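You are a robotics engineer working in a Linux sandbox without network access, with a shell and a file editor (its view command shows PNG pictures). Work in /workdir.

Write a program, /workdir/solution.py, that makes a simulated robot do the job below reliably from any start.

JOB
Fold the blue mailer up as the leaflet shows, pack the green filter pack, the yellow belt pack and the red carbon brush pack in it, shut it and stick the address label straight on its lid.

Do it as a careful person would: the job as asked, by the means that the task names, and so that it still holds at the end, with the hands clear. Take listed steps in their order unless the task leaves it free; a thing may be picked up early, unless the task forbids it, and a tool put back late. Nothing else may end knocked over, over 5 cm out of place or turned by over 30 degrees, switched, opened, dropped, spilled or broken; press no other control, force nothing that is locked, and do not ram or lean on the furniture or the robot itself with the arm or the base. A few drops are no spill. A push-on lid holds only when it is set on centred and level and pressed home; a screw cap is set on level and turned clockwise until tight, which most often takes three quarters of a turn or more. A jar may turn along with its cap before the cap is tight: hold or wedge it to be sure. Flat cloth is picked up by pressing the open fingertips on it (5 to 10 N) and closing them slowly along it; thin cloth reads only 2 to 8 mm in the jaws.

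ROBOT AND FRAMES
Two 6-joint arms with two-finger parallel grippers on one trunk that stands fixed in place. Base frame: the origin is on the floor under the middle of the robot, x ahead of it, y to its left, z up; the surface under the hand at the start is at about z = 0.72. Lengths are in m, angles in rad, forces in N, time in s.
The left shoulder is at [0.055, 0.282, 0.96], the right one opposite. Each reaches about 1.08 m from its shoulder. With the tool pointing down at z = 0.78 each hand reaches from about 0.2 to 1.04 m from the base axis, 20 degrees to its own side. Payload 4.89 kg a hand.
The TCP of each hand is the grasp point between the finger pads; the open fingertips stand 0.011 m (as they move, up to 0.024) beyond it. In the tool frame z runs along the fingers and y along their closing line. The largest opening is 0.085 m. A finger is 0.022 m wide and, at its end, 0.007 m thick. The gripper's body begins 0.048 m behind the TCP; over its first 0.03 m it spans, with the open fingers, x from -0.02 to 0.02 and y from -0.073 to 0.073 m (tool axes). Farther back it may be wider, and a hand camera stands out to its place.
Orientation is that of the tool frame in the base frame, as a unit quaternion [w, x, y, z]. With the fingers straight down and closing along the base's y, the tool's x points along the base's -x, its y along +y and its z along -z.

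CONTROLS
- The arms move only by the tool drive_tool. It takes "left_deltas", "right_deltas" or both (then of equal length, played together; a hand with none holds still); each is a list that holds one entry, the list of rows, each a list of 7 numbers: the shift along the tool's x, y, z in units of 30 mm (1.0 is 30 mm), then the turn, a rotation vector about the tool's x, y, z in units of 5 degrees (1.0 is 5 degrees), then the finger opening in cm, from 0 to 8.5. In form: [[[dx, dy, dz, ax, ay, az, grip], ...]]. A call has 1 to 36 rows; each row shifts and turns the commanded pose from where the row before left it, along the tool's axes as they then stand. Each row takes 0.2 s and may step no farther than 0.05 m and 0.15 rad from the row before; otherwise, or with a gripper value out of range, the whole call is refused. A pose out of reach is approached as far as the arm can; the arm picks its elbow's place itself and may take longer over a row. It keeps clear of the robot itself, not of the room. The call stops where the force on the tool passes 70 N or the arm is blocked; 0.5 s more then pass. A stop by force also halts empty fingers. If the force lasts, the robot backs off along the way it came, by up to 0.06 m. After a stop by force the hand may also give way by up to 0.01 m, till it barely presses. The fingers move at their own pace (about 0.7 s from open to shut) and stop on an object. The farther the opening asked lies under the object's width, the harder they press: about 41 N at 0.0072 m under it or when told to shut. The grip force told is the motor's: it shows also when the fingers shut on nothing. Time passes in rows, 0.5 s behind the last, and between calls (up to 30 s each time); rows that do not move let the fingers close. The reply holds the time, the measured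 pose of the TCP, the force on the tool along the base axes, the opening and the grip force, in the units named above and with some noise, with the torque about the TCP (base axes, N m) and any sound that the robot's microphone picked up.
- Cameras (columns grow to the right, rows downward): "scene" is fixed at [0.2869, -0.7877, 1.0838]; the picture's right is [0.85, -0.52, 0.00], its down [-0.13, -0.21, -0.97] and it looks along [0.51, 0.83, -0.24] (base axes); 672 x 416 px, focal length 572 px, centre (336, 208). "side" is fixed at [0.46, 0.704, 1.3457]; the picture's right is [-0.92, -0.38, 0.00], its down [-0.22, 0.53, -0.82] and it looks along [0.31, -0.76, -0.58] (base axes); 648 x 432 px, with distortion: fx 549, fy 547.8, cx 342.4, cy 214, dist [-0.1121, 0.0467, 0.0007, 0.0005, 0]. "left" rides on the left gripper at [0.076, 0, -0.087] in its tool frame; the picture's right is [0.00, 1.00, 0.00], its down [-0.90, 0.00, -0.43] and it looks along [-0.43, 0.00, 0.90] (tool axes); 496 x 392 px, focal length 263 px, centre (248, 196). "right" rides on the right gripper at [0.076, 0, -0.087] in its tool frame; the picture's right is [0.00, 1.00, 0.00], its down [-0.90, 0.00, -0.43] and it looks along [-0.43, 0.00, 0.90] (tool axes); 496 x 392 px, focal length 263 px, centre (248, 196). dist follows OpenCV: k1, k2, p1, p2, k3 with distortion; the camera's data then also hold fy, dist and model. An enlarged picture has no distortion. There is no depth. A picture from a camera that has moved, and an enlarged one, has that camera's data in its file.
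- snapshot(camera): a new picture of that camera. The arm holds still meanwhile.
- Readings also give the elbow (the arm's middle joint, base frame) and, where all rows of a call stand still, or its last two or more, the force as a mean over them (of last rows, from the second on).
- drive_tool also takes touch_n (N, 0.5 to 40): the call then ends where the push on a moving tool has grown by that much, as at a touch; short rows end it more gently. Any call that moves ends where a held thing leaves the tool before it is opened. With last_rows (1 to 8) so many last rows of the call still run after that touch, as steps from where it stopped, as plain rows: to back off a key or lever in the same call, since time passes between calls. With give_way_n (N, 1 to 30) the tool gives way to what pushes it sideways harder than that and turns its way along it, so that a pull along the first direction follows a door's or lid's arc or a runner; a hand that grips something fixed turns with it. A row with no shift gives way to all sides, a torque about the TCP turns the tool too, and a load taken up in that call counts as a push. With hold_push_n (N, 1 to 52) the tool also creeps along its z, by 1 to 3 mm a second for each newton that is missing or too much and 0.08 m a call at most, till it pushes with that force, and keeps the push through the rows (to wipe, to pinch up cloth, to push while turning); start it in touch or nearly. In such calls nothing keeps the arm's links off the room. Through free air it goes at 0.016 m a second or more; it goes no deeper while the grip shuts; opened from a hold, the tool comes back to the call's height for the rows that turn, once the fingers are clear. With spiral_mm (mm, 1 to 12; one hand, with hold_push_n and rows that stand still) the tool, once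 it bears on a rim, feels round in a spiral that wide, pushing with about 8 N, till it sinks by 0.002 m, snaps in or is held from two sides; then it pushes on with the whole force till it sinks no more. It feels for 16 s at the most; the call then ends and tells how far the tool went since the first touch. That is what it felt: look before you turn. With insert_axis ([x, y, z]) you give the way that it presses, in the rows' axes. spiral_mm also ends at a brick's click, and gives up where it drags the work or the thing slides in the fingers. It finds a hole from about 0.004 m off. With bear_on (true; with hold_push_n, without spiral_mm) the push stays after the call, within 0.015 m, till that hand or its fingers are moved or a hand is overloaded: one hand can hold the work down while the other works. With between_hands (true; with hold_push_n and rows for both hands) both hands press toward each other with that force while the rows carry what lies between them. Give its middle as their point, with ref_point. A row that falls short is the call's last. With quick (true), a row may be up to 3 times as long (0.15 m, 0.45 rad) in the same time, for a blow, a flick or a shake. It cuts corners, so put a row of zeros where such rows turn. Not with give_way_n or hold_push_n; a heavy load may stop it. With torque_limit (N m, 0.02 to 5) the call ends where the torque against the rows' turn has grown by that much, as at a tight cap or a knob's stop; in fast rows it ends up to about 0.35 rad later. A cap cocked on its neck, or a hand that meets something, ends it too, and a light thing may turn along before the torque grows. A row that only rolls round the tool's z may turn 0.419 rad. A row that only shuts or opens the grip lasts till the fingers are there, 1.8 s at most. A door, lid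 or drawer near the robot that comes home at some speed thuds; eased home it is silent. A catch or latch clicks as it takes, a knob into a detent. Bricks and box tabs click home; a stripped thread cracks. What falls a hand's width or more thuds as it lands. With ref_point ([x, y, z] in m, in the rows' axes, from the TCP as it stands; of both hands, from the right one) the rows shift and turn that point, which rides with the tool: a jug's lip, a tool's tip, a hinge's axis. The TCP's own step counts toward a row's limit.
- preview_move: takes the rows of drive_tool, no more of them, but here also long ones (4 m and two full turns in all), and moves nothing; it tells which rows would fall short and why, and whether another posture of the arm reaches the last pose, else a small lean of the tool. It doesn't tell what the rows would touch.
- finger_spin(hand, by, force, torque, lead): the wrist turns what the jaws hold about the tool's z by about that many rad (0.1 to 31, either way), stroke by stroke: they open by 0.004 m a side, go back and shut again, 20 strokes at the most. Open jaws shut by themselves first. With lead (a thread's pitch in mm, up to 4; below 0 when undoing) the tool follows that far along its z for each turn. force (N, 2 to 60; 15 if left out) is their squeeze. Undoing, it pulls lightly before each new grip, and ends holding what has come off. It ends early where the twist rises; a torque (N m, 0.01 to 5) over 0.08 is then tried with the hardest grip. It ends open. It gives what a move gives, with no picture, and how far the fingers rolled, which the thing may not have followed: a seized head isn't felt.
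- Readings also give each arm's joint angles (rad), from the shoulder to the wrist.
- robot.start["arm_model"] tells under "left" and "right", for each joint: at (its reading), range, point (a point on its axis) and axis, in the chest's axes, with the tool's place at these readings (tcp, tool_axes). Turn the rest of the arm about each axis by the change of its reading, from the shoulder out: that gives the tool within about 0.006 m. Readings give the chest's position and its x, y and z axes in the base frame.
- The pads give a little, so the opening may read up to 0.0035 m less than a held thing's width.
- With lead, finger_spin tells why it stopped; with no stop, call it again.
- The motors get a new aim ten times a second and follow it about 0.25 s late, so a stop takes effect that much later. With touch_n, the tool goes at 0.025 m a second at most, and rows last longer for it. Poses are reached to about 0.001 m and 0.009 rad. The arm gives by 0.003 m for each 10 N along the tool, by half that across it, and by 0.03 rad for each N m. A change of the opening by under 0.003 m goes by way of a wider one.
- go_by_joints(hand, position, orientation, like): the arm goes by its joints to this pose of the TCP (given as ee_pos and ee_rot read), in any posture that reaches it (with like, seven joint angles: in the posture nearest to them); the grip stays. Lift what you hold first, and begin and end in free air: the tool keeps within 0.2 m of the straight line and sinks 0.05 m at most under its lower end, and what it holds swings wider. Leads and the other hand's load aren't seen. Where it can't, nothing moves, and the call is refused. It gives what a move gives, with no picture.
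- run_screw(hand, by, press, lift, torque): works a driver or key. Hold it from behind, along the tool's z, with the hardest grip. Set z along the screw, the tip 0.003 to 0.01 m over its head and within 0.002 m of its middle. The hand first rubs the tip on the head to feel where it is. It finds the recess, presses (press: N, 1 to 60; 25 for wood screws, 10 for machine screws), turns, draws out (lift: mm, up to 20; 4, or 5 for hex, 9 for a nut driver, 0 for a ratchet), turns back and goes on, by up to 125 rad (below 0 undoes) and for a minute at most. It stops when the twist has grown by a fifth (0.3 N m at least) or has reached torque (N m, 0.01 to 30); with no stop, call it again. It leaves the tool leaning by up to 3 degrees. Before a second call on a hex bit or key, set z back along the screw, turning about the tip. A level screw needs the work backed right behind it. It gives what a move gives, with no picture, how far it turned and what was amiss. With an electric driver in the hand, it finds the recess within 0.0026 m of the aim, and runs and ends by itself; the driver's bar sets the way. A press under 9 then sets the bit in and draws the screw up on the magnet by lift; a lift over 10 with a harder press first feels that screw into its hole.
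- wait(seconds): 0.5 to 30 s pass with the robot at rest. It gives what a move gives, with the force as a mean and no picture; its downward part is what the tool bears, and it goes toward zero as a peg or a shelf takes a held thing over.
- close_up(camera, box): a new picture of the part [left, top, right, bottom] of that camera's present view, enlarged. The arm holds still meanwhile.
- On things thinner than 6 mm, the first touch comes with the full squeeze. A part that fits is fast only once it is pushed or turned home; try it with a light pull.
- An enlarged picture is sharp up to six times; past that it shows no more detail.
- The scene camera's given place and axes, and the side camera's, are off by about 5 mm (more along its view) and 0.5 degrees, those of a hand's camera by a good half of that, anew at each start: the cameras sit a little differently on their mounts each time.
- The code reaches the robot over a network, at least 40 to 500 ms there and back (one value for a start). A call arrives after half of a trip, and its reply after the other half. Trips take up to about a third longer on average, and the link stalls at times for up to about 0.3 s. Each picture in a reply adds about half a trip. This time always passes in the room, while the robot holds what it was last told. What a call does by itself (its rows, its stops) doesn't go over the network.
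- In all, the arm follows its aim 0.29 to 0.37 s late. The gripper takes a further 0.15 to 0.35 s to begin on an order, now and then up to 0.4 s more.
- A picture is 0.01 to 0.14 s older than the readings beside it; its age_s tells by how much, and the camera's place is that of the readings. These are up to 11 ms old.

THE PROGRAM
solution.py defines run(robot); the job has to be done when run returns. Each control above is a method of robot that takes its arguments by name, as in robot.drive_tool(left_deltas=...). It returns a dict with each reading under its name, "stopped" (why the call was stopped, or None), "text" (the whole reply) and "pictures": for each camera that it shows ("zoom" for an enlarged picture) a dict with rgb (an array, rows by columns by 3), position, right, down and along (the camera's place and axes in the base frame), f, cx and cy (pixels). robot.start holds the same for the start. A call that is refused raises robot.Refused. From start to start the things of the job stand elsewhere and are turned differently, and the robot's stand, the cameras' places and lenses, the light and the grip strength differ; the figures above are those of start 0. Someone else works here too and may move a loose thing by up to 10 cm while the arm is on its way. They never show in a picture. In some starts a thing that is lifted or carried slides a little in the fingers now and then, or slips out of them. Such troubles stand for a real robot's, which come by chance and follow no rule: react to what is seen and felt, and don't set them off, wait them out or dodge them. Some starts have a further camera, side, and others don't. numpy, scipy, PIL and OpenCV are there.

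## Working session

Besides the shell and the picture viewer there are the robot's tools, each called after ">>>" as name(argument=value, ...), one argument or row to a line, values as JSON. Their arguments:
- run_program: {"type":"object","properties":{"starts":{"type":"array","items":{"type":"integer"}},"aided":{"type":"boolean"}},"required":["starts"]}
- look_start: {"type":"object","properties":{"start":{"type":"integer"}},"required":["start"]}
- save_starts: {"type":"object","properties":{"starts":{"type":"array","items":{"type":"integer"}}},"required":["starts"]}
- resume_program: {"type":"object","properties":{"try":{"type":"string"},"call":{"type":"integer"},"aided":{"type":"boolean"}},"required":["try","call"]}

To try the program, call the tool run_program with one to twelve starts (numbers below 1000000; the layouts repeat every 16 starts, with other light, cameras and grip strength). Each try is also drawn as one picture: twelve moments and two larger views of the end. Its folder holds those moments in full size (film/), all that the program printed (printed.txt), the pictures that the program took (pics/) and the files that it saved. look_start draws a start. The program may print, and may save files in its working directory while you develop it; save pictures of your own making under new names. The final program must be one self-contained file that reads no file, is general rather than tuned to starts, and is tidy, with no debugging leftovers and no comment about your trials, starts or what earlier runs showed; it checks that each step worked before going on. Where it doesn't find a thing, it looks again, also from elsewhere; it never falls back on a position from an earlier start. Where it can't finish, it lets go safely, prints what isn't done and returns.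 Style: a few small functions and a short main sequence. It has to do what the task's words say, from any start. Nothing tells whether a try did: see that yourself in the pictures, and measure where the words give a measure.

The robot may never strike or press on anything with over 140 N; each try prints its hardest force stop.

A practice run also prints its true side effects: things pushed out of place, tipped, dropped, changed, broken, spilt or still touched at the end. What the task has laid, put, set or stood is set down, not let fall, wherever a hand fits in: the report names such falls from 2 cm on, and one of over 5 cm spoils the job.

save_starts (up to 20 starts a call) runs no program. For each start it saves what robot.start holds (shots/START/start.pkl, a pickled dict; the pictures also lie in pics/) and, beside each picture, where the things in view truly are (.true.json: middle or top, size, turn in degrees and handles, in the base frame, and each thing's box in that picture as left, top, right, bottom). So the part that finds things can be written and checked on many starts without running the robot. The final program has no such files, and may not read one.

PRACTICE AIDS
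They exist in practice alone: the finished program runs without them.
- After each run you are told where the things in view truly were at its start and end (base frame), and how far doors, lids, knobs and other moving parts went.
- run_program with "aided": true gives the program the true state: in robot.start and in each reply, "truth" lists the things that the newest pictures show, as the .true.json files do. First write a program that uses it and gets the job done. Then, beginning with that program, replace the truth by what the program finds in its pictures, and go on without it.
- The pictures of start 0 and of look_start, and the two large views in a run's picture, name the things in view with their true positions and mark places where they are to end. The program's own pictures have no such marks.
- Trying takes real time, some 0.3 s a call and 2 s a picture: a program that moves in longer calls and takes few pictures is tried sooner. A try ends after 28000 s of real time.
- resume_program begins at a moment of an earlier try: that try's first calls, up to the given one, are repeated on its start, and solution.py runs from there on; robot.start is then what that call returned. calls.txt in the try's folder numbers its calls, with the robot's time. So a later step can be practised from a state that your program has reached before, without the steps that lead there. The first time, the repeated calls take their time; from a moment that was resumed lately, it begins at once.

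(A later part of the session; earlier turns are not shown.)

```bash
cd /workdir && cat src/g_pack.py src/h_shut.py src/i_label.py src/z_main.py; echo ------; cat build.sh; echo -----; cat devfoot.py extra.py; echo -----; cat sm.sh; echo ----; cat exp.py
```

```text
# ---------------------------------------------------------------- packing

def outside_box(cell):
    def allowed(frame):
        u, v, _ = cell.box.local(frame[:3])
        return on_table(cell)(frame) and (abs(u) > WALL_U or abs(v) > WALL_V)
    return allowed


def facing(point):
    """A frame at the point with u pointing away from the left shoulder."""
    return Frame(*point[:3], np.degrees(np.arctan2(*(point[:2] - SHOULDER[:2])[::-1])))


def travel(cell, frame, pose):
    """Take the left hand to a pose, round the upright lid."""
    start, end = cell.where(LEFT), cell.box.local_pose(frame.world_pose(pose))
    (u0, v0, z0), (u1, v1, z1) = start.tip, end.tip
    round_lid = max(u0, u1) > 0 and min(u0, u1) < 200 and min(v0, v1) < 260
    way = [spot.by(0, max(260 - spot.tip[1], 0), max(z0, z1) - spot.tip[2]) for spot in (start, end)] if round_lid else []
    cell.move(LEFT, *way, end, rest=1)
    cell.settle(LEFT)


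def locate_pack(cell, colour):
    """Look for a pack from above its last known place, and then from all round."""
    for which in (None, 2, 0, 3, 1):
        if which is None and cell.packs[colour]:
            travel(cell, facing(cell.packs[colour]), Pose(vec(-50, 0, 150), lean(-25), 85))
            views = cell.views(LEFT)
        else:
            travel(cell, cell.box, lookout(LEFT))
            views = look_round(cell, which or 0, cell.box)
        cell.packs[colour] = find_pack(views, colour, cell.box.z, outside_box(cell))
        if cell.packs[colour]:
            return cell.packs[colour]
    raise Trouble(f"the {colour} pack was not found")


def rake(cell, pack):
    """Draw a pack that is out of reach nearer, with a fingertip on its top."""
    top, frame = Pose(vec(0, 0, 25), lean(-35)), facing(pack)
    travel(cell, frame, top.by(0, 0, 40))
    cell.move(LEFT, top.by(0, 0, -8).slow(3), frame=frame, touch_n=3)
    top = cell.where(LEFT, frame).by(0, 0, -1.5)
    cell.move(LEFT, top, top.by(-110, 0, 0).slow(8), top.by(-110, 0, 60), frame=frame)
    return frame.shifted(-110, 0)


def pick_pack(cell, colour):
    width = PACKS[colour][1]
    grip = Pose(vec(0, 0, 9.5), lean(-10), width + 20)
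    for _ in range(6):
        pack = locate_pack(cell, colour)
        pack = pack._replace(yaw=facing(pack).yaw + wrap(pack.yaw - facing(pack).yaw, 180))
        if overreach(LEFT, pack.world(grip.back(WRIST).tip)) > 0:
            cell.packs[colour] = rake(cell, pack)
            continue
        travel(cell, pack, grip.by(0, 0, 90))
        cell.move(LEFT, grip.by(0, 0, 35), frame=pack, rest=2)
        seen = find_pack(cell.views(LEFT), colour, cell.box.z, outside_box(cell))
        if seen and np.hypot(*pack.local(seen[:3])[:2]) < 8:
            pack = seen._replace(yaw=pack.yaw + wrap(seen.yaw - pack.yaw, 180))
            if cell.move(LEFT, grip.by(0, 0, 18), grip.slow(6), frame=pack, touch_n=6):
                cell.move(LEFT, grip.open(width - 9), frame=pack, rest=4)
                if abs(cell.gap(LEFT) - width) < 5:
                    cell.move(LEFT, grip.by(0, 0, 95).open(width - 9), frame=pack)
                    return
                cell.move(LEFT, grip, frame=pack, rest=3)
        rise(cell, LEFT, 70)
    raise Trouble(f"the {colour} pack could not be picked up")


def place_pack(cell, colour, v, side):
    """Set the pack down at v and shove it toward a side wall."""
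    width = PACKS[colour][1]
    down = Pose(vec(4, v, 12.5), lean(-10), width - 9)
    travel(cell, cell.box, down.by(-9, 0, 95))
    cell.move(LEFT, down.by(0, 0, 12), rest=1)
    cell.move(LEFT, down.by(0, 0, -4).slow(3), touch_n=4)
    free = cell.where(LEFT).open(width + 5)
    cell.move(LEFT, *[free] * 4, free.by(0, 0, 30))
    if side:
        start, end = (Pose(vec(4, at, 8), lean(-10)) for at in (v - side * (width / 2 + 17), side * (67 - width)))
        cell.move(LEFT, *[start.by(0, 0, 28)] * 3, start, end.slow(8), end, end.by(0, -side * 8, 0), start.by(0, 0, 30))
    cell.move(LEFT, Pose(vec(-15, 0, 120), lean(-10), 80))


def pack_all(cell):
    order = sorted(PACKS, key=lambda colour: cell.packs[colour].x if cell.packs[colour] else np.inf)
    middle = (PACKS[order[0]][1] - PACKS[order[1]][1]) / 2
    for colour, v, side in zip(order, (-20, 22, middle), (RIGHT, LEFT, 0)):
        pick_pack(cell, colour)
        place_pack(cell, colour, v, side)
        cell.views(LEFT)
    measure(cell)


# ---------------------------------------------------------------- shutting the lid

def brace(cell, side):
    """Hold the mailer down by the top of a side wall, clear of the lid."""
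    top = Pose(vec(-4, side * 104, 64), lean(0, side * 26, -side * 90), 62)
    cell.move(side, top.by(0, side * 70, 60), top.by(0, side * 8, 15), *[top.by(0, 0, 6)] * 2, top.by(0, 0, -12).slow(3), rest=1)


def release_brace(cell, side):
    cell.move(side, cell.where(side).by(0, side * 30, 80))


def behind_wing(side, angle):
    along, push = vec(-sin(angle), side * cos(angle), 0), vec(-cos(angle), -side * sin(angle), 0)
    axes = lean(ramp(angle, [-15, 30, 150], [10, -10, -28]), side * ramp(angle, [90, 150], [50, 30]))
    hinge = vec(ramp(angle, [-20, 0, 30, 70, 130], [66, 58, 48, 55, 69]), side * 87.5, 0)
    pose = pushing(hinge + 42 * along, push, along, axes)
    return pose.by(0, 0, 117 - pose.tip[2])


def fold_wing(cell, side):
    other_folded = cell.angles.get(HAND[-side] + " wing", 0) > 45
    (brace if other_folded else grip_wall)(cell, -side)
    inward, outward = ([behind_wing(side, angle) for angle in sweep] for sweep in (span(-22, 150, 9), span(150, 65, 14)))
    cell.move(side, inward[0].by(-60, side * 90, 30), inward[0].by(0, side * 50, 15), *inward, rest=8)
    cell.move(side, *outward, outward[-1].by(-40, side * 50, 40))
    (release_brace if other_folded else release_wall)(cell, -side)
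    measure(cell, {HAND[side] + " wing": 90})


def lid_edge(rise):
    """The middle of the crease between lid and tuck when the lid stands this far above level."""
    return vec(WALL_U - 104 * cos(rise), 0, 65.3 + 104 * sin(rise))


def on_tuck(angle):
    """Pinching the tuck and turning it; beyond 65 degrees the upper fingertip pushes on alone."""
    turn, gap = min(angle, 65), ramp(angle, [65, 85], [0, 40])
    tip = lid_edge(94) + ramp(angle, [65, 100], [28, 36]) * vec(-sin(angle), 0, cos(angle))
    return Pose(tip - gap / 2 * vec(cos(turn), 0, sin(turn)) + (0, -30, 0), lean(-turn, 0, 90), gap)


def fold_tuck(cell):
    brace(cell, LEFT)
    grip, end = on_tuck(0), on_tuck(125)
    cell.move(RIGHT, Pose(vec(-20, -170, 260), grip.axes, 60), grip.by(6, 0, 60).open(60), grip.by(6, 0, 0).open(60),
              *map(grip.open, (40, 25, 15, 8, 0, 0)), rest=2)
    cell.move(RIGHT, *map(on_tuck, span(0, 65, 6)), rest=1)
    cell.move(RIGHT, *map(on_tuck, span(65, 125, 4)), rest=6)
    cell.move(RIGHT, end.by(-15, 0, 25).slow(8), end.by(-60, 0, 45).slow(10), end.by(-70, 0, 90))
    release_brace(cell, LEFT)
    measure(cell, {"tuck": 70})


def on_lid(rise):
    return lid_edge(rise) + 33 * vec(cos(rise), 0, -sin(rise)) + CARD / 2 * vec(sin(rise), 0, cos(rise)) + (0, 15, 0)


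def astride_lid(rise, tuck):
    """One fingertip on the lid and one on the tuck."""
    droop = tuck - rise
    low = lid_edge(rise) - 36 * vec(cos(droop), 0, sin(droop)) + CARD / 2 * vec(-sin(droop), 0, cos(droop)) + (0, 15, 0)
    line = on_lid(rise) - low
    return Pose(low + line / 2, lean(-np.degrees(np.arctan2(line[2], line[0])), 0, 90), np.linalg.norm(line))


def lowering_lid(rise):
    turn, gap = ramp(rise, [17, 26], [10, 34]), ramp(rise, [17, 26], [48, 40])
    return Pose(on_lid(rise) - gap / 2 * vec(cos(turn), 0, sin(turn)), lean(-turn, 0, 90), gap)


def shut_lid(cell):
    """Bring the lid down with the tuck curled in behind the front wall, and press it shut."""
    brace(cell, LEFT)
    draw = [Pose(lid_edge(rise) + (-32, 15, -12), lean(ramp(rise, [58, 75, 98], [15, 10, 0]), 0, 90), 85) for rise in span(98, 58, 5)]
    curl = [astride_lid(ramp(t, [0, 0.4, 0.8, 1], [60, 45, 35, 26]), ramp(t, [0, 0.8, 1], [50, 118, 116])) for t in span(0.2, 1, 0.045)]
    cell.move(RIGHT, draw[0].by(0, -150, 70), draw[0].by(0, 0, 65), *draw, curl[0], rest=1)
    cell.move(RIGHT, *curl, rest=1)
    cell.move(RIGHT, *map(lowering_lid, span(26, 8, 1.5)), rest=2)
    top = Pose(vec(-32, 0, RIM), lean(0, 0, 90))
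    cell.move(RIGHT, lowering_lid(8).by(0, 0, 25), *[top.by(0, 0, 40)] * 4, top.by(0, 0, 22), top.by(0, 0, -6).slow(3), rest=6)
    cell.move(RIGHT, top.by(0, 0, 15).slow(4), top.by(0, -60, 100))
    release_brace(cell, LEFT)
    measure(cell, {"lid": 90, "tuck": 90})


# ---------------------------------------------------------------- the label

LABEL_V = -18  # the leaflet shows it this far from the middle of the lid


def on_corner(depth=10, gap=0):
    """In the label's frame: the fingers on its free right corner, which they bend up by 40 degrees."""
    return Pose(vec(-11.7 - depth * cos(40), -36, 0.5 + depth * sin(40)), lean(-50, 0, 90), gap)


def locate_label(cell):
    """Look for the label from above its last known place, and then from all round."""
    for which in (None, 2, 0, 3, 1):
        if which is None and cell.label:
            views = cell.look_from({RIGHT: Pose(vec(-60, 0, 110), lean(-30), 85)}, cell.label._replace(yaw=0))
        else:
            views = look_round(cell, which or 0, cell.box)
        cell.label = find_label(views, cell.box.z + FEEDER[2], on_table(cell))
        if cell.label:
            return cell.label
    raise Trouble("the label was not found")


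def peel_label(cell):
    """Pinch the label's corner and roll it off its backing."""
    label = locate_label(cell)
    cell.move(RIGHT, on_corner(60, 36).by(0, 0, 40), on_corner(45, 36), frame=label, rest=1)
    cell.settle(RIGHT)
    cell.views(RIGHT)
    cell.move(RIGHT, on_corner(10, 36).slow(10), *[on_corner(10, gap) for gap in (36, 30, 24, 18, 12, 6, 0)], frame=label, rest=3)
    rolled = [on_corner().turned(vec(0, -22.5, 0), rot_u(-angle)) for angle in span(0, 30, 5)]
    cell.move(RIGHT, *rolled, *[rolled[-1].by(0, 0, z) for z in (3, 6, 10, 16, 25, 45, 70)], on_corner().by(0, 0, 100), frame=label, rest=2)
    cell.views(RIGHT)


def stick_label(cell):
    place = cell.box.shifted(0, LABEL_V, RIM + 0.5)
    corner, middle = on_corner(), Pose(vec(5, 5, 0), lean(0, 25, -90))
    cell.move(RIGHT, corner.by(0, 0, 100), frame=place, rest=2)
    cell.settle(RIGHT)
    cell.views(*SIDES)
    cell.move(RIGHT, corner.by(0, 0, 55), corner.by(0, 0, 1).slow(4), frame=place, rest=2)
    cell.move(LEFT, middle.by(0, 60, 80), middle.by(0, 0, 15), middle.by(0, 0, 6), middle.by(0, 0, -2).slow(3), frame=place, rest=3)
    free = corner.by(0, 0, 1).open(12)
    cell.move(RIGHT, *map(free.open, (3, 6, 9, 12, 12, 12, 12, 12)), free.back(25).slow(3), free.by(-40, -40, 120), frame=place)
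    cell.move(LEFT, middle.by(0, 0, 15), middle.by(0, 60, 80), frame=place)
    cell.move(RIGHT, lookout(RIGHT))
    for v in (33.7, 11.2, -11.2, -33.7):
        spots = [Pose(vec(u, v, 0), lean()) for u in (23.3, 0, -23.3)]
        cell.move(LEFT, *[pose for spot in spots for pose in (spot.by(0, 0, 8), spot.by(0, 0, -4).slow(4), spot.by(0, 0, -4), spot.by(0, 0, 8))], frame=place)
    rise(cell, LEFT, 60)
    measure(cell)


# ---------------------------------------------------------------- the job

JOB = [("find the things", survey),
       ("slide the blank to the table's edge", slide_to_edge),
       ("fold the front wall", fold_front),
       ("raise the lid", raise_lid),
       ("fold the back wall", fold_back),
       ("fold the left ears", lambda cell: fold_ears(cell, LEFT)),
       ("fold the right ears", lambda cell: fold_ears(cell, RIGHT)),
       ("lock the right wall", lambda cell: fold_side(cell, RIGHT)),
       ("lock the left wall", lambda cell: fold_side(cell, LEFT)),
       ("put the packs in", pack_all),
       ("fold the left wing", lambda cell: fold_wing(cell, LEFT)),
       ("fold the right wing", lambda cell: fold_wing(cell, RIGHT)),
       ("fold the tuck", fold_tuck),
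       ("shut the lid", shut_lid),
       ("peel the label", peel_label),
       ("stick the label on", stick_label)]


def run(robot):
    cell = Cell(robot)
    for name, step in JOB:
        step(cell)
------
# build.sh [LAST [RESUME]] : dev solution.py; main.py is the tidy program. /workdir/extra.py is appended when there
cd /workdir; cat src/*.py > main.py; (cat main.py devfoot.py; echo "LAST=${1:-None}; RESUME=${2:-None}"; cat extra.py 2>/dev/null) > solution.py; python3 -m py_compile solution.py
-----

# ======== development harness (not part of the final program)
import pickle, glob, time, sys, traceback
np.set_printoptions(precision=1, suppress=True, linewidth=200)
LOG = open('log.txt', 'w'); T0 = time.time()
def log(*a): print(*a, file=LOG); LOG.flush()
def short(n): return ''.join(w[0] for w in n.split()).upper()+('g' if 'wing' in n else '')
class Spy:
    def __init__(s, robot):
        s.r = robot; s.start = robot.start; s.Refused = robot.Refused; s.n = 0; s.T = {}; s.cell = None; s.t = 0; s.shots = 0; s.truth(robot.start)
    def truth(s, st):
        for t in st.get('truth') or []: s.T[t['name']] = t; t['n'] = s.n
    def __getattr__(s, name):
        def call(**k):
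            out = getattr(s.r, name)(**k); s.n += 1; s.truth(out); c = s.cell
            fr = [f for f in traceback.extract_stack()[:-1] if f.name not in ('move', 'move_both', 'look_from', 'views', '<listcomp>', '<lambda>', '<dictcomp>')]
            tag = f'{fr[-2].name}>{fr[-1].name}:{fr[-1].lineno}'
            if name == 'snapshot':
                pickle.dump(dict(picture=out['pictures'][k['camera']], reading={a: b for a, b in c.reading.items() if a not in ('pictures', 'truth', 'arm_model')}, truth=out.get('truth'), state=state(c), tag=tag, camera=k['camera']), open(f'snap_{s.n:03d}.pkl', 'wb'))
            if 't' in out:
                old = c.reading; c.reading = out; s.t = out['t']
                extra = [l[:110] for l in out['text'].split('\n') if not l.startswith(('t:', 'left_', 'right_', 'chest', 'left joints', 'right joints', 'stops so far'))]
                f = c.box or Frame(0, 0, 720, 0)
                log(f"#{s.n} t={out['t']:.0f} {tag}", *[f"{HAND[h][0].upper()}{f.local(c.hand(h).tip)} F{rot_z(-f.yaw)@c.force(h)} g{c.gap(h):.1f}" for h in SIDES if HAND[h]+'_deltas' in k or np.linalg.norm(c.force(h)) > 6], *extra)
                c.reading = old
            return out
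        return call
    def report(s, what=''):
        c = s.cell; m = s.T.get('blue mailer'); o = f'   == {what} #{s.n} real {time.time()-T0:.0f} box {np.array(c.box) if c.box else None} ' + ' '.join(f'{short(k)}={v:.0f}' for k, v in c.angles.items())
        if m and c.box:
            o += f"\n      TRUE off {c.box.local(np.array(m['centre'])*1000)-(0,0,1.5)} yaw {wrap(m['yaw']+90-c.box.yaw):.1f} tilt {m['tilt']} " + ' '.join(sorted(f"{short(n[12:])}={t['now']:.0f}" for n, t in s.T.items() if 'now' in t and s.n-t['n'] < 2 and abs(t['now']) > 2.5))
        log(o)
def state(c): return pickle.loads(pickle.dumps({k: plain(v) for k, v in c.__dict__.items() if k not in ('robot', 'reading')}))
def plain(v):
    if isinstance(v, (Frame, Pose)): return (type(v).__name__, tuple(v))
    if isinstance(v, dict): return {k: plain(x) for k, x in v.items()}
    return v
def unplain(v):
    if isinstance(v, tuple) and len(v) == 2 and isinstance(v[0], str) and v[0] in ('Frame', 'Pose'): return globals()[v[0]](*v[1])
    if isinstance(v, dict): return {k: unplain(x) for k, x in v.items()}
    return v
def run(robot):
    global SPY
    SPY = spy = Spy(robot); marks = {}; first = 0
    if RESUME:
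        marks = pickle.load(open(f'/workdir/runs/{RESUME[0]}/marks.pkl', 'rb')); first = RESUME[1]
        cell = Cell.__new__(Cell); spy.n, st, cell.reading = marks[first]; cell.__dict__.update(unplain(st)); cell.robot = spy
    else: cell = Cell(spy)
    spy.cell = cell
    for i, (name, step) in list(enumerate(JOB))[first:LAST]:
        marks[i] = (spy.n, state(cell), {a: b for a, b in cell.reading.items() if a not in ('pictures', 'truth', 'arm_model')}); pickle.dump(marks, open('marks.pkl', 'wb'))
        log(f'STEP {i} {name} (call {spy.n})')
        try: step(cell)
        except Exception:
            log('FAILED', traceback.format_exc()[-900:]); spy.report('failed'); spy.snapshot(camera='left'); spy.snapshot(camera='right'); spy.report('failed'); print('failed at', i, name); return
        log(f'   real {time.time()-T0:.0f}')
    marks[LAST or len(JOB)] = (spy.n, state(cell), {a: b for a, b in cell.reading.items() if a not in ('pictures', 'truth', 'arm_model')}); pickle.dump(marks, open('marks.pkl', 'wb'))
    extra(cell, spy)
def extra(cell, spy): pass
def true_angles(spy):
    T={n[12:].replace(' wall top',' top').replace(' wall','').replace('lid wing','wing').replace(' flap',''): t for n,t in spy.T.items() if 'now' in t and spy.n-t['n']<2}
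    A={k:t['now'] for k,t in T.items()}; b=true_box(spy)
    def el(k,sg):
        a=rot_z(-b.yaw)@T[k]['axis']*(1 if 'left' in k else -1)*sg; return np.degrees(np.arctan2(a[2],a[0]*sg))
    for k in T:
        for w,sg in (('front',-1),('back',1)):
            if w+' ear' in k and w not in A: A[w]=el(k,sg)
    for k in T:
        if 'wing' in k and 'lid' not in A and 'back' in A: A['lid']=wrap(el(k,1)-A['back'])
    return A
def true_box(spy):
    m=spy.T['blue mailer']; ys=[]
    for n,t in spy.T.items():
        if 'outer wall' in n and spy.n-t['n']<2: sg=1 if 'left' in n else -1; ys.append(np.degrees(np.arctan2(sg*t['axis'][1],sg*t['axis'][0])))
    return Frame(m['centre'][0]*1000,m['centre'][1]*1000,720,np.mean(ys+[wrap(m['yaw']+90)]))
_measure=measure
def measure(cell,expected=None):
    before=cell.box; m=_measure(cell,expected); spy=SPY
    o=f'   measure {m:.2f} moved {before.local(cell.box[:3])[:2]} {cell.box.yaw-before.yaw:.1f} z {cell.box.z:.1f} '
    if spy.T:
        b=true_box(spy); A=true_angles(spy); e=cell.box.local(b[:3]); o+=f'ERR {e[:2]} {b.yaw-cell.box.yaw:.1f} '+' '.join(f"{short(k)}={v:.0f}/{A.get(k,-99):.0f}" for k,v in cell.angles.items())
        o+=' | '+' '.join(f'{short(k)}={v:.0f}' for k,v in A.items() if k not in cell.angles and abs(v)>3)
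        if OVERRIDE:
            if np.hypot(*e[:2])>3 or abs(b.yaw-cell.box.yaw)>1.5: cell.box=b._replace(z=cell.box.z); o+=' OVERRIDE'
            cell.angles.update({k:v for k,v in A.items() if k in cell.angles or abs(v)>3})
    else: o+=' '.join(f"{short(k)}={v:.0f}" for k,v in cell.angles.items())
    log(o); return m
OVERRIDE=True
def midstep(robot,run_,step,gaps):
    global SPY
    SPY=spy=Spy(robot); marks=pickle.load(open(f'/workdir/runs/{run_}/marks.pkl','rb'))
    cell=Cell.__new__(Cell); _,st,_=marks[step]; cell.__dict__.update(unplain(st)); cell.robot=spy; cell.reading=robot.start; spy.cell=cell
    cell.aim={s:cell.hand(s,g) for s,g in zip(SIDES,gaps)}; return cell
def peek(cell,tag='',p=(0,-90,45),half=80,cams=('scene',),keys=None):
    import json
    for cam in cams:
        if cam in HAND.values(): SPY.snapshot(camera=cam); continue
        c=CAMS[cam]; P=cell.box.world(p)/1000-c['position']; z=P@c['along']; u=c['cx']+c['f']*(P@c['right'])/z; v=c['cy']+c['f']*(P@c['down'])/z; k=c['f']*half/1000/z
        SPY.close_up(camera=cam,box=[int(max(0,u-k*1.3)),int(max(0,v-k)),int(min(c['W'],u+k*1.3)),int(min(c['H'],v+k))])
    A=true_angles(SPY); b=true_box(SPY)
    log(f'     PEEK {tag} box {cell.box.local(b[:3])[:2]} {b.yaw-cell.box.yaw:.1f}',*[f'{short(k)}={v:.0f}' for k,v in sorted(A.items()) if abs(v)>3 and (not keys or any(x in k for x in keys))])
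def cams_of(run_):
    import json; from PIL import Image
    global CAMS; CAMS={}
    for n in ('scene','side'):
        for f in glob.glob(f'/workdir/runs/{run_}/pics/000_{n}.json'):
            c=json.load(open(f)); c={k:np.array(v) if isinstance(v,list) else v for k,v in c.items()}; c['W'],c['H']=Image.open(f[:-4]+'png').size; CAMS[n]=c
-----
# sm.sh run [from-step]: short summary of a batch
for R in /workdir/runs/$1_*; do echo == $(basename $R); sed -n "/STEP ${2:-0} /,\$p" $R/log.txt | grep -E "STEP|measure |FAILED|Trouble|Error|heard|stopped|NOTE" | grep -v "left the tool" | sed -E 's/^STEP ([0-9]+) .*/S\1/; s/   measure / /; s/ z 7[12][0-9.]+//; s/ +/ /g' | cut -c1-${W:-230} | awk '/^S[0-9]/{printf "%s",$0; next}{print}'; done
----
def run(robot):
    R='057_start11'; cell=midstep(robot,R,7,(0,50)); cams_of(R); side=RIGHT
    P=lambda t:peek(cell,t,cams=('scene','right'))
    P('rolled')
    cell.move(side, astride(side,50,35).slow(7),rest=1); P('astride')
    for g in (40,30,24,18,12):
        cell.move(side,*[astride(side,g,35)]*2,rest=2); P(g)
    cell.move(side,astride(side,12,35).open(0),rest=4); P('shut')
    for k in range(2): cell.move(side,astride(side,12,35).open(0),rest=15); P('wait')
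    cell.move(side,astride(side,12,41).open(0).slow(2),rest=5); P('up')
    cell.move(side,astride(side,12,35).open(0).slow(2),rest=5); P('down')
```

```bash
cd /workdir; ls; nproc
```

```text
__pycache__
base.py
build.sh
dev.py
devfoot.py
dry.py
ed.py
exp.py
extra.py
geo.py
kin.py
last.sh
lay.py
main.py
mont.py
off.py
ortho0.png
paths.py
pics
proto.py
runs
sheet.sh
shots
sm.sh
solution.py
src
start0
steps.py
summ.py
t_ear.py
t_start.py
tables.pkl
tail.sh
top.py
2
```

```bash
cd /workdir
cat runs/058*/log.txt | cut -c1-220; echo; grep -n "def lock" -A28 steps.py | cut -c1-220; cat ed.py; cat mont.py | head -20
```

```text
     PEEK rolled box [-0.3  0.6] -0.1 B=82 F=90 LBE=87 LFE=89 RBE=90 RFE=90 RI=13 RO=90 RT=79
#3 t=244 <module>>run:1238 R[ -6.2 -77.2  35.6] F[ 0.2 -0.   2.4] g50.7
     PEEK astride box [-0.9 -0.2] -0.1 B=83 F=90 LBE=87 LFE=89 RBE=90 RFE=90 RI=42 RO=90 RT=87
#6 t=245 <module>>run:1240 R[ -6.3 -81.9  35.5] F[0.7 1.2 0.1] g41.0
     PEEK 40 box [-0.9 -0.2] -0.8 B=83 F=90 LBE=87 LFE=89 RBE=89 RFE=89 RI=47 RO=89 RT=89
#9 t=247 <module>>run:1240 R[ -5.6 -86.5  34.9] F[0.5 1.6 0.4] g30.3
     PEEK 30 box [-0.9 -0.2] -0.7 B=83 F=90 LBE=87 LFE=89 RBE=89 RFE=89 RI=57 RO=88 RT=90
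#12 t=249 <module>>run:1240 R[ -5.9 -89.6  34.5] F[-0.2  3.2  0.4] g25.1
     PEEK 24 box [-0.1 -0.8] -0.7 B=83 F=90 LBE=87 LFE=89 RBE=89 RFE=89 RI=65 RO=89 RT=90
#15 t=251 <module>>run:1240 L[-53.9  47.8  34.4] F[ 1.1 -7.1 -2.9] g3.2 R[ -6.7 -93.2  34.7] F[-2.   4.4  3.9] g18.4 stopped in row 4 (right hand): the held thing left the tool; the commanded pose is now the measured one
#16 t=252 <module>>run:1240 R[ -6.  -92.7  35. ] F[-0.7  1.9  0.5] g18.3
     PEEK 18 box [-0.9 -0.2] -0.7 B=83 F=90 LBE=87 LFE=89 RBE=89 RFE=89 RI=82 RO=89 RT=84
#19 t=254 <module>>run:1240 L[-53.8  47.2  34.3] F[ 1.4 -7.1 -1.1] g3.6 R[ -5.9 -93.9  35.5] F[-0.6  6.3  1.3] g16.1
     PEEK 12 box [-0.7 -1.6] -0.7 B=83 F=90 LBE=87 LFE=89 RBE=89 RFE=89 RI=87 RO=89 RT=81
#22 t=257 <module>>run:1241 R[ -5.9 -95.2  36.1] F[1.3 2.6 0.9] g9.6
     PEEK shut box [-0.9 -0.2] -0.1 B=83 F=90 LBE=87 LFE=89 RBE=90 RFE=90 RI=109 RO=90 RT=71
#25 t=261 <module>>run:1242 R[ -5.9 -95.2  36. ] F[1.3 3.3 2.5] g9.6
     PEEK wait box [-0.9 -0.2] -0.1 B=83 F=90 LBE=87 LFE=89 RBE=90 RFE=90 RI=109 RO=90 RT=71
#28 t=265 <module>>run:1242 R[ -5.9 -95.2  36. ] F[1.3 2.2 2.3] g9.6
     PEEK wait box [-0.9 -0.2] -0.1 B=83 F=90 LBE=87 LFE=89 RBE=90 RFE=90 RI=109 RO=90 RT=71
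#31 t=268 <module>>run:1243 R[ -5.5 -95.7  40.2] F[ 0.3  1.9 -3.2] g9.6
     PEEK up box [-0.1 -0.8] -0.1 B=84 F=90 LBE=87 LFE=89 RBE=90 RFE=90 RI=110 RO=90 RT=70
#34 t=270 <module>>run:1244 R[ -5.7 -95.4  35.9] F[0.6 4.6 1.6] g9.6
     PEEK down box [-0.9 -0.2] -0.1 B=83 F=90 LBE=87 LFE=89 RBE=90 RFE=90 RI=109 RO=90 RT=71

60:def lock(d,sv):
61-    h=HAND[sv]; L=dict(p=(0,sv*90,45),half=0.08,**SC)
62-    go(d,h,[(*straddle(sv,50),0.007)]+[straddle(sv,g) for g in (45,40,35,30,25,21) for _ in (0,1)],pad=0,tag='pinch')
63-    go(d,h,[straddle(sv,g,z) for g,z in ((18,29),(15,26),(12,23),(9,20),(6,18))for _ in (0,1)],pad=2,tag='pinch'); d.look(**L)
64-    w=straddle(sv,9,18); go(d,h,[(w[0],w[1],0)],pad=4,tag='pinch0'); d.look(**L)
65-    top=(V(-6,sv*93.5,74),lean(-8,0),0)
66-    go(d,h,[straddle(sv,g,18) for g in (14,14,14,20,25)]+[straddle(sv,25,80)]+[off(top,0,0,6)]*3,tag='open'); d.look(**L)
67-    go(d,h,[top,(*off(top,0,0,-18),0.003)],pad=2,tag='seat')
68-    go(d,h,[off(top,0,0,0),off(top,-10,sv*40,60)]); d.look(**L)
69-PACKS={'green filter pack':(50,-1),'red carbon brush pack':(36,1),'yellow belt pack':(42,0)}
70-def pack(d,name):
71-    w,sv=PACKS[name]; R0=lean(-10,0); h='left'
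72-    go(d,h,[(V(-20,190,130),R0,w+28)])
73-    for k in range(4):
74-        t=d.T[name]; p=d.M(t['centre']); psi=(t['yaw']-np.degrees(np.arctan2(d.R[1,0],d.R[0,0]))+90)%180-90
75-        g=(V(p[0],p[1],9.5),rz(psi)@R0,w+28)
76-        go(d,h,[off(g,0,0,100),off(g,0,0,30)],pad=2); d.snap('left')
77-        if np.linalg.norm(d.M(d.T[name]['centre'])-p)<3: break
78-        go(d,h,[off(g,0,0,100)]); d.snap('left')
79-    go(d,h,[(*g,0.012)]+[off(g,0,0,0,g=w-9)]*2,pad=3,tag='grip')
80-    v0={-1:-14,1:24,0:7}[sv]; q=(V(4,v0,12.5),R0,w-9)
81-    go(d,h,[off(g,0,0,95,g=w-9),(V(-5,190,105),R0,w-9),off(q,-9,0,95),off(q,0,0,12)],pad=1,tag='carry')
82-    go(d,h,[(*off(q,0,0,-4),0.003)],kw=dict(touch_n=4),tag='set')
83-    q=now(d,h); go(d,h,[off(q,0,0,0,g=w+5)]*4+[off(q,0,0,30,g=w+5)],tag='free')
84-    if sv:
85-        a=(V(4,v0-sv*(w/2+17),8),R0,0); b=(V(4,sv*(79-w-12),8),R0,0)
86-        go(d,h,[off(a,0,0,28),off(a,0,0,28),off(a,0,0,28),a,(*b,0.008),b,off(b,0,-sv*8,0),off(a,0,0,30)],tag='shove')
87-    go(d,h,[(V(-15,0,120),R0,80)]); d.look(p=(0,0,30),half=0.12,refit=False,cams=('left',))
88-    log('     pack at',np.round(d.M(d.T[name]['centre']),1),d.T[name]['yaw'],[np.round(d.M(d.T[n]['centre'])[1],1) for n in PACKS])
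def sub(p,a,b,n=1):
    p=p if '.' in p else __import__('glob').glob(f'/workdir/src/{p}_*.py')[0]
    s=open(p).read(); assert a in s,(p,a); assert n==0 or s.count(a)==n,(p,a,s.count(a)); open(p,'w').write(s.replace(a,b))
import sys
from PIL import Image, ImageDraw
import os
def mont(fs,cols,out='/tmp/m.png',scale=1.0):
    ims=[Image.open(f).convert('RGB') for f in fs]
    W=int(max(i.size[0] for i in ims)*scale);H=int(max(i.size[1] for i in ims)*scale)
    m=Image.new('RGB',(W*cols,H*((len(ims)+cols-1)//cols)))
    for k,(i,f) in enumerate(zip(ims,fs)):
        i=i.resize((int(i.size[0]*scale),int(i.size[1]*scale)),Image.LANCZOS)
        ImageDraw.Draw(i).text((3,3),os.path.basename(f),fill=(255,0,255))
        m.paste(i,((k%cols)*W,(k//cols)*H))
    m.save(out)
if __name__=='__main__':
    mont(sys.argv[4:],int(sys.argv[2]),sys.argv[1],float(sys.argv[3]))
```

```bash
cd /workdir && ./sm.sh 057 4; sed -n '/STEP 7/,$p' runs/057_start6/log.txt | cut -c1-200 | head -40
```

```text
== 057_start11
S4 0.75 moved [-0.4 0. ] 0.0 ERR [-0.9 -0.4] 0.1 F=84/84 LFE=-15/-15 RFE=-15/-15 B=87/86 LBE=-13/-13 RBE=-14/-13 | 
S5 0.86 moved [ 0.5 -1.4] -0.4 ERR [-0.6 0.4] 0.5 F=86/86 LFE=85/90 RFE=-14/-15 B=73/72 LBE=87/88 RBE=-14/-99 | 
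S6 0.87 moved [0.1 2. ] -0.5 ERR [-0.9 -0.2] -0.0 F=87/86 LFE=90/90 RFE=85/89 B=71/71 LBE=87/87 RBE=88/86 | 
S7 0.65 moved [-16. -76.1] 4.1 ERR [-2.9 2.2] -0.4 F=88/86 LFE=90/-99 RFE=89/89 B=82/82 LBE=87/-99 RBE=87/86 RO=56/51 RT=68/44 RI=90/68 | OVERRIDE
S8 0.80 moved [ 0.7 -1.1] 0.0 ERR [-0.7 1.1] 0.2 F=85/86 LFE=90/62 RFE=89/89 B=82/81 LBE=86/-99 RBE=86/86 RO=52/50 RT=46/46 RI=67/68 LO=7/-99 LT=5/-99 LI=4/-1 | 
== 057_start14
S4 0.82 moved [-1.3 0.5] 0.2 ERR [-1.5 -1.1] 0.3 F=85/85 LFE=-20/-21 RFE=-21/-21 B=88/87 LBE=-15/-14 RBE=-16/-15 | 
S5 0.89 moved [ 1.5 -1.3] -0.1 ERR [-0.9 -0.6] 0.4 F=87/89 LFE=85/97 RFE=-19/-21 B=77/77 LBE=87/87 RBE=-16/-15 | 
S6 0.92 moved [-1.1 -0.2] -0.2 ERR [-0.8 -0.5] 0.6 F=90/89 LFE=97/97 RFE=85/92 B=84/84 LBE=88/87 RBE=-29/-99 | 
S7 0.62 moved [-13.8 -66.5] 2.5 ERR [-4.6 1.8] -1.2 F=88/88 LFE=97/-99 RFE=92/88 B=75/71 LBE=88/-99 RBE=-29/-24 RO=56/51 RT=67/50 RI=89/66 | OVERRIDE
S8 0.82 moved [1.2 1.5] -0.2 ERR [-1.2 -1.5] -0.3 F=85/89 LFE=97/61 RFE=88/88 B=84/83 LBE=89/87 RBE=-24/-99 RO=50/50 RT=51/50 RI=66/66 LO=1/-99 LT=-22/-99 LI=37/-1 | 
== 057_start2
S4 0.85 moved [-2.1 0.3] 0.3 ERR [ 0.1 -0.1] 0.5 F=85/85 LFE=-15/-16 RFE=-15/-16 B=87/86 LBE=-14/-13 RBE=-15/-13 | 
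S5 0.88 moved [-0.5 -1.4] -0.3 ERR [-0.3 0.2] -0.2 F=86/87 LFE=85/88 RFE=-15/-16 B=75/74 LBE=88/89 RBE=-14/-99 | 
S6 0.91 moved [-1.7 0.1] -0.2 ERR [-0.5 -0.3] 0.0 F=87/88 LFE=88/88 RFE=85/90 B=83/82 LBE=90/89 RBE=-30/-99 | 
S7 0.74 moved [1.6 0. ] 0.1 ERR [-1.1 -0.1] -0.1 F=87/88 LFE=88/88 RFE=90/90 B=78/77 LBE=90/89 RBE=-27/-99 RO=50/50 RT=90/55 RI=90/45 | 
S8 0.84 moved [-2.5 1.5] 0.2 ERR [-0.8 -1. ] 0.5 F=85/88 LFE=88/88 RFE=90/90 B=81/-99 LBE=88/-99 RBE=-28/-99 RO=49/-99 RT=56/55 RI=44/44 LO=51/50 LT=68/50 LI=89/52 | 
== 057_start6
S4 0.91 moved [-1.1 0.6] 0.2 ERR [ 0.1 -0.6] 0.4 F=87/87 LFE=-24/-24 RFE=-23/-24 B=87/86 LBE=-14/-13 RBE=-15/-13 | 
S5 0.92 moved [-0.2 -1. ] 0.1 ERR [ 0.4 -0.5] 0.3 F=89/89 LFE=85/92 RFE=-23/-24 B=74/74 LBE=87/87 RBE=-14/-99 | 
S6 0.95 moved [1.1 0.2] 0.1 ERR [ 0.3 -0.7] 0.2 F=90/89 LFE=92/92 RFE=85/94 B=80/80 LBE=87/87 RBE=-26/-99 | 
S7 0.85 moved [5.8 5.1] 2.2 ERR [ 0.4 -0.7] 0.1 F=90/87 LFE=92/92 RFE=94/92 B=75/76 LBE=87/86 RBE=-23/-99 RO=50/37 RT=-14/48 RI=55/-1 | 
S8#117 t=323 run>fold_side:855 L[-4.7 95.5 30.5] F[-5.2 -1.7 26. ] g9.6 heard: click, click
 0.90 moved [-0.3 0.8] 0.3 ERR [0.7 0.4] -0.2 F=89/90 LFE=92/90 RFE=92/92 B=84/-99 LBE=86/-99 RBE=-24/-99 RO=38/-99 RT=48/49 RI=-1/-1 LO=89/90 LT=90/87 LI=90/92 | 
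STEP 7 lock the right wall (call 91)
#92 t=238 fold_side>grip_wall:713 L[-52.6  49.2  32.8] F[-0.3  0.8  0.4] g2.9
#93 t=245 fold_side>right_back_wall:819 R[   0.3 -189.9  251.8] F[ 0.4  0.3 -0.4] g0.1
#94 t=246 run>fold_side:847 R[ -96.9 -209.5   95.1] F[ 0.1 -0.3 -0.5] g0.1
#95 t=249 fold_side>tilt:726 L[-52.4  56.2  40.3] F[0.8 0.  0.4] g2.9
#96 t=251 run>fold_side:849 R[ -40.4 -209.8   17.7] F[ 0.9 -0.3  0.1] g0.1
#97 t=253 fold_side>tilt:726 L[-52.8  50.3  33.4] F[0.9 0.1 1.3] g3.5
#98 t=262 run>fold_side:851 L[-45.9  51.4  39.1] F[15.4 -0.6  8.9] g8.2 R[-10.9 -77.6  70.3] F[-14.5  -4.1   0.9] g52.2
#99 t=268 run>fold_side:854 L[-51.4  48.9  33.5] F[ 4.9 -8.7 -2.2] g10.0 R[ -7.7 -92.4  32.2] F[-6.4  9.9 21.6] g35.7
#100 t=270 run>fold_side:855 L[-51.2  49.1  33.3] F[ 5.3 -8.1 -2.3] g10.0 R[ -7.6 -92.4  31.7] F[-6.6  7.8 20.9] g35.1
#101 t=273 run>fold_side:857 R[-10.4 -89.7  80.6] F[-5.  -1.1 -0.7] g36.4 stopped in row 10 (right hand): the held thing left the tool; the commanded pose is now the measured one
#102 t=274 run>fold_side:857 L[-47.   53.3  40.1] F[4.5 0.4 6.9] g5.9 R[ -6.4 -93.2  80.1] F[-5.5 -0.2 -0.6] g36.4
#103 t=276 run>fold_side:858 L[-46.2  54.2  38.7] F[7.6 2.4 1.9] g5.9 R[ -5.2 -93.2  59.6] F[-7.5 -5.1  6.8] g36.9
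#104 t=278 run>fold_side:859 R[ -13.9 -132.7  132.7] F[ 0.3 -0.7  0.3] g36.3
#105 t=280 fold_side>release_wall:720 L[-51.1  70.5 106.8] F[0.4 1.  1.1] g34.7
#106 t=283 measure>look_round:536 L[-45.6 185.5 259.2] F[ 0.5 -0.4  0.1] g85.0 R[ -38.9 -184.5  252.9] F[-0.1  0.3 -1.1] g85.0
   measure 0.85 moved [5.8 5.1] 2.2 z 719.6 ERR [ 0.4 -0.7] 0.1 F=90/87 LFE=92/92 RFE=94/92 B=75/76 LBE=87/86 RBE=-23/-99 RO=50/37 RT=-14/48 RI=55/-1 | 
   real 328
STEP 8 lock the left wall (call 108)
#109 t=290 fold_side>grip_wall:713 R[-54.4 -50.4  33.7] F[ 0.1 -0.8  0.4] g2.6
#110 t=296 fold_side>right_back_wall:819 L[  0.2 192.2 248. ] F[-0.8  0.   0.6] g0.0
#111 t=298 run>fold_side:847 L[-95.6 212.2  94.7] F[-0.2 -0.6  1.1] g0.0
#112 t=301 fold_side>tilt:726 R[-52.8 -56.5  41.4] F[ 0.8 -0.6 -0.4] g2.6
#113 t=303 run>fold_side:849 L[-39.4 211.5  15. ] F[-0.1  0.3  0.4] g0.0
#114 t=305 fold_side>tilt:726 R[-53.1 -49.6  34.8] F[0.5 0.1 0.7] g3.4
#115 t=313 run>fold_side:851 L[-6.1 78.4 67.7] F[-0.5  0.7  1.4] g49.7
#116 t=320 run>fold_side:854 L[-5.  93.2 32.2] F[-5.  -7.9 28.9] g15.8
#117 t=323 run>fold_side:855 L[-4.7 95.5 30.5] F[-5.2 -1.7 26. ] g9.6 heard: click, click
#118 t=326 run>fold_side:857 L[-5.8 94.  81.1] F[0.7 0.4 0.3] g0.0
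#119 t=328 run>fold_side:858 L[-5.5 93.4 67.3] F[-5.4  0.8 23.9] g0.0
#120 t=330 run>fold_side:859 L[-15.1 133.7 133.7] F[-0.6 -0.4  0.1] g0.0
#121 t=332 fold_side>release_wall:720 R[-54.3 -67.3 104.4] F[0.7 0.1 0.3] g35.1
#122 t=335 measure>look_round:536 L[-39.7 184.9 255.7] F[-0.2  0.5  0.7] g85.0 R[ -39.5 -184.7  255.7] F[0.  0.  0.5] g85.0
   measure 0.90 moved [-0.3  0.8] 0.3 z 719.6 ERR [0.7 0.4] -0.2 F=89/90 LFE=92/90 RFE=92/92 B=84/-99 LBE=86/-99 RBE=-24/-99 RO=38/-99 RT=48/49 RI=-1/-1 LO=89/90 LT=90/87 LI=90/92 | 
   real 396
```

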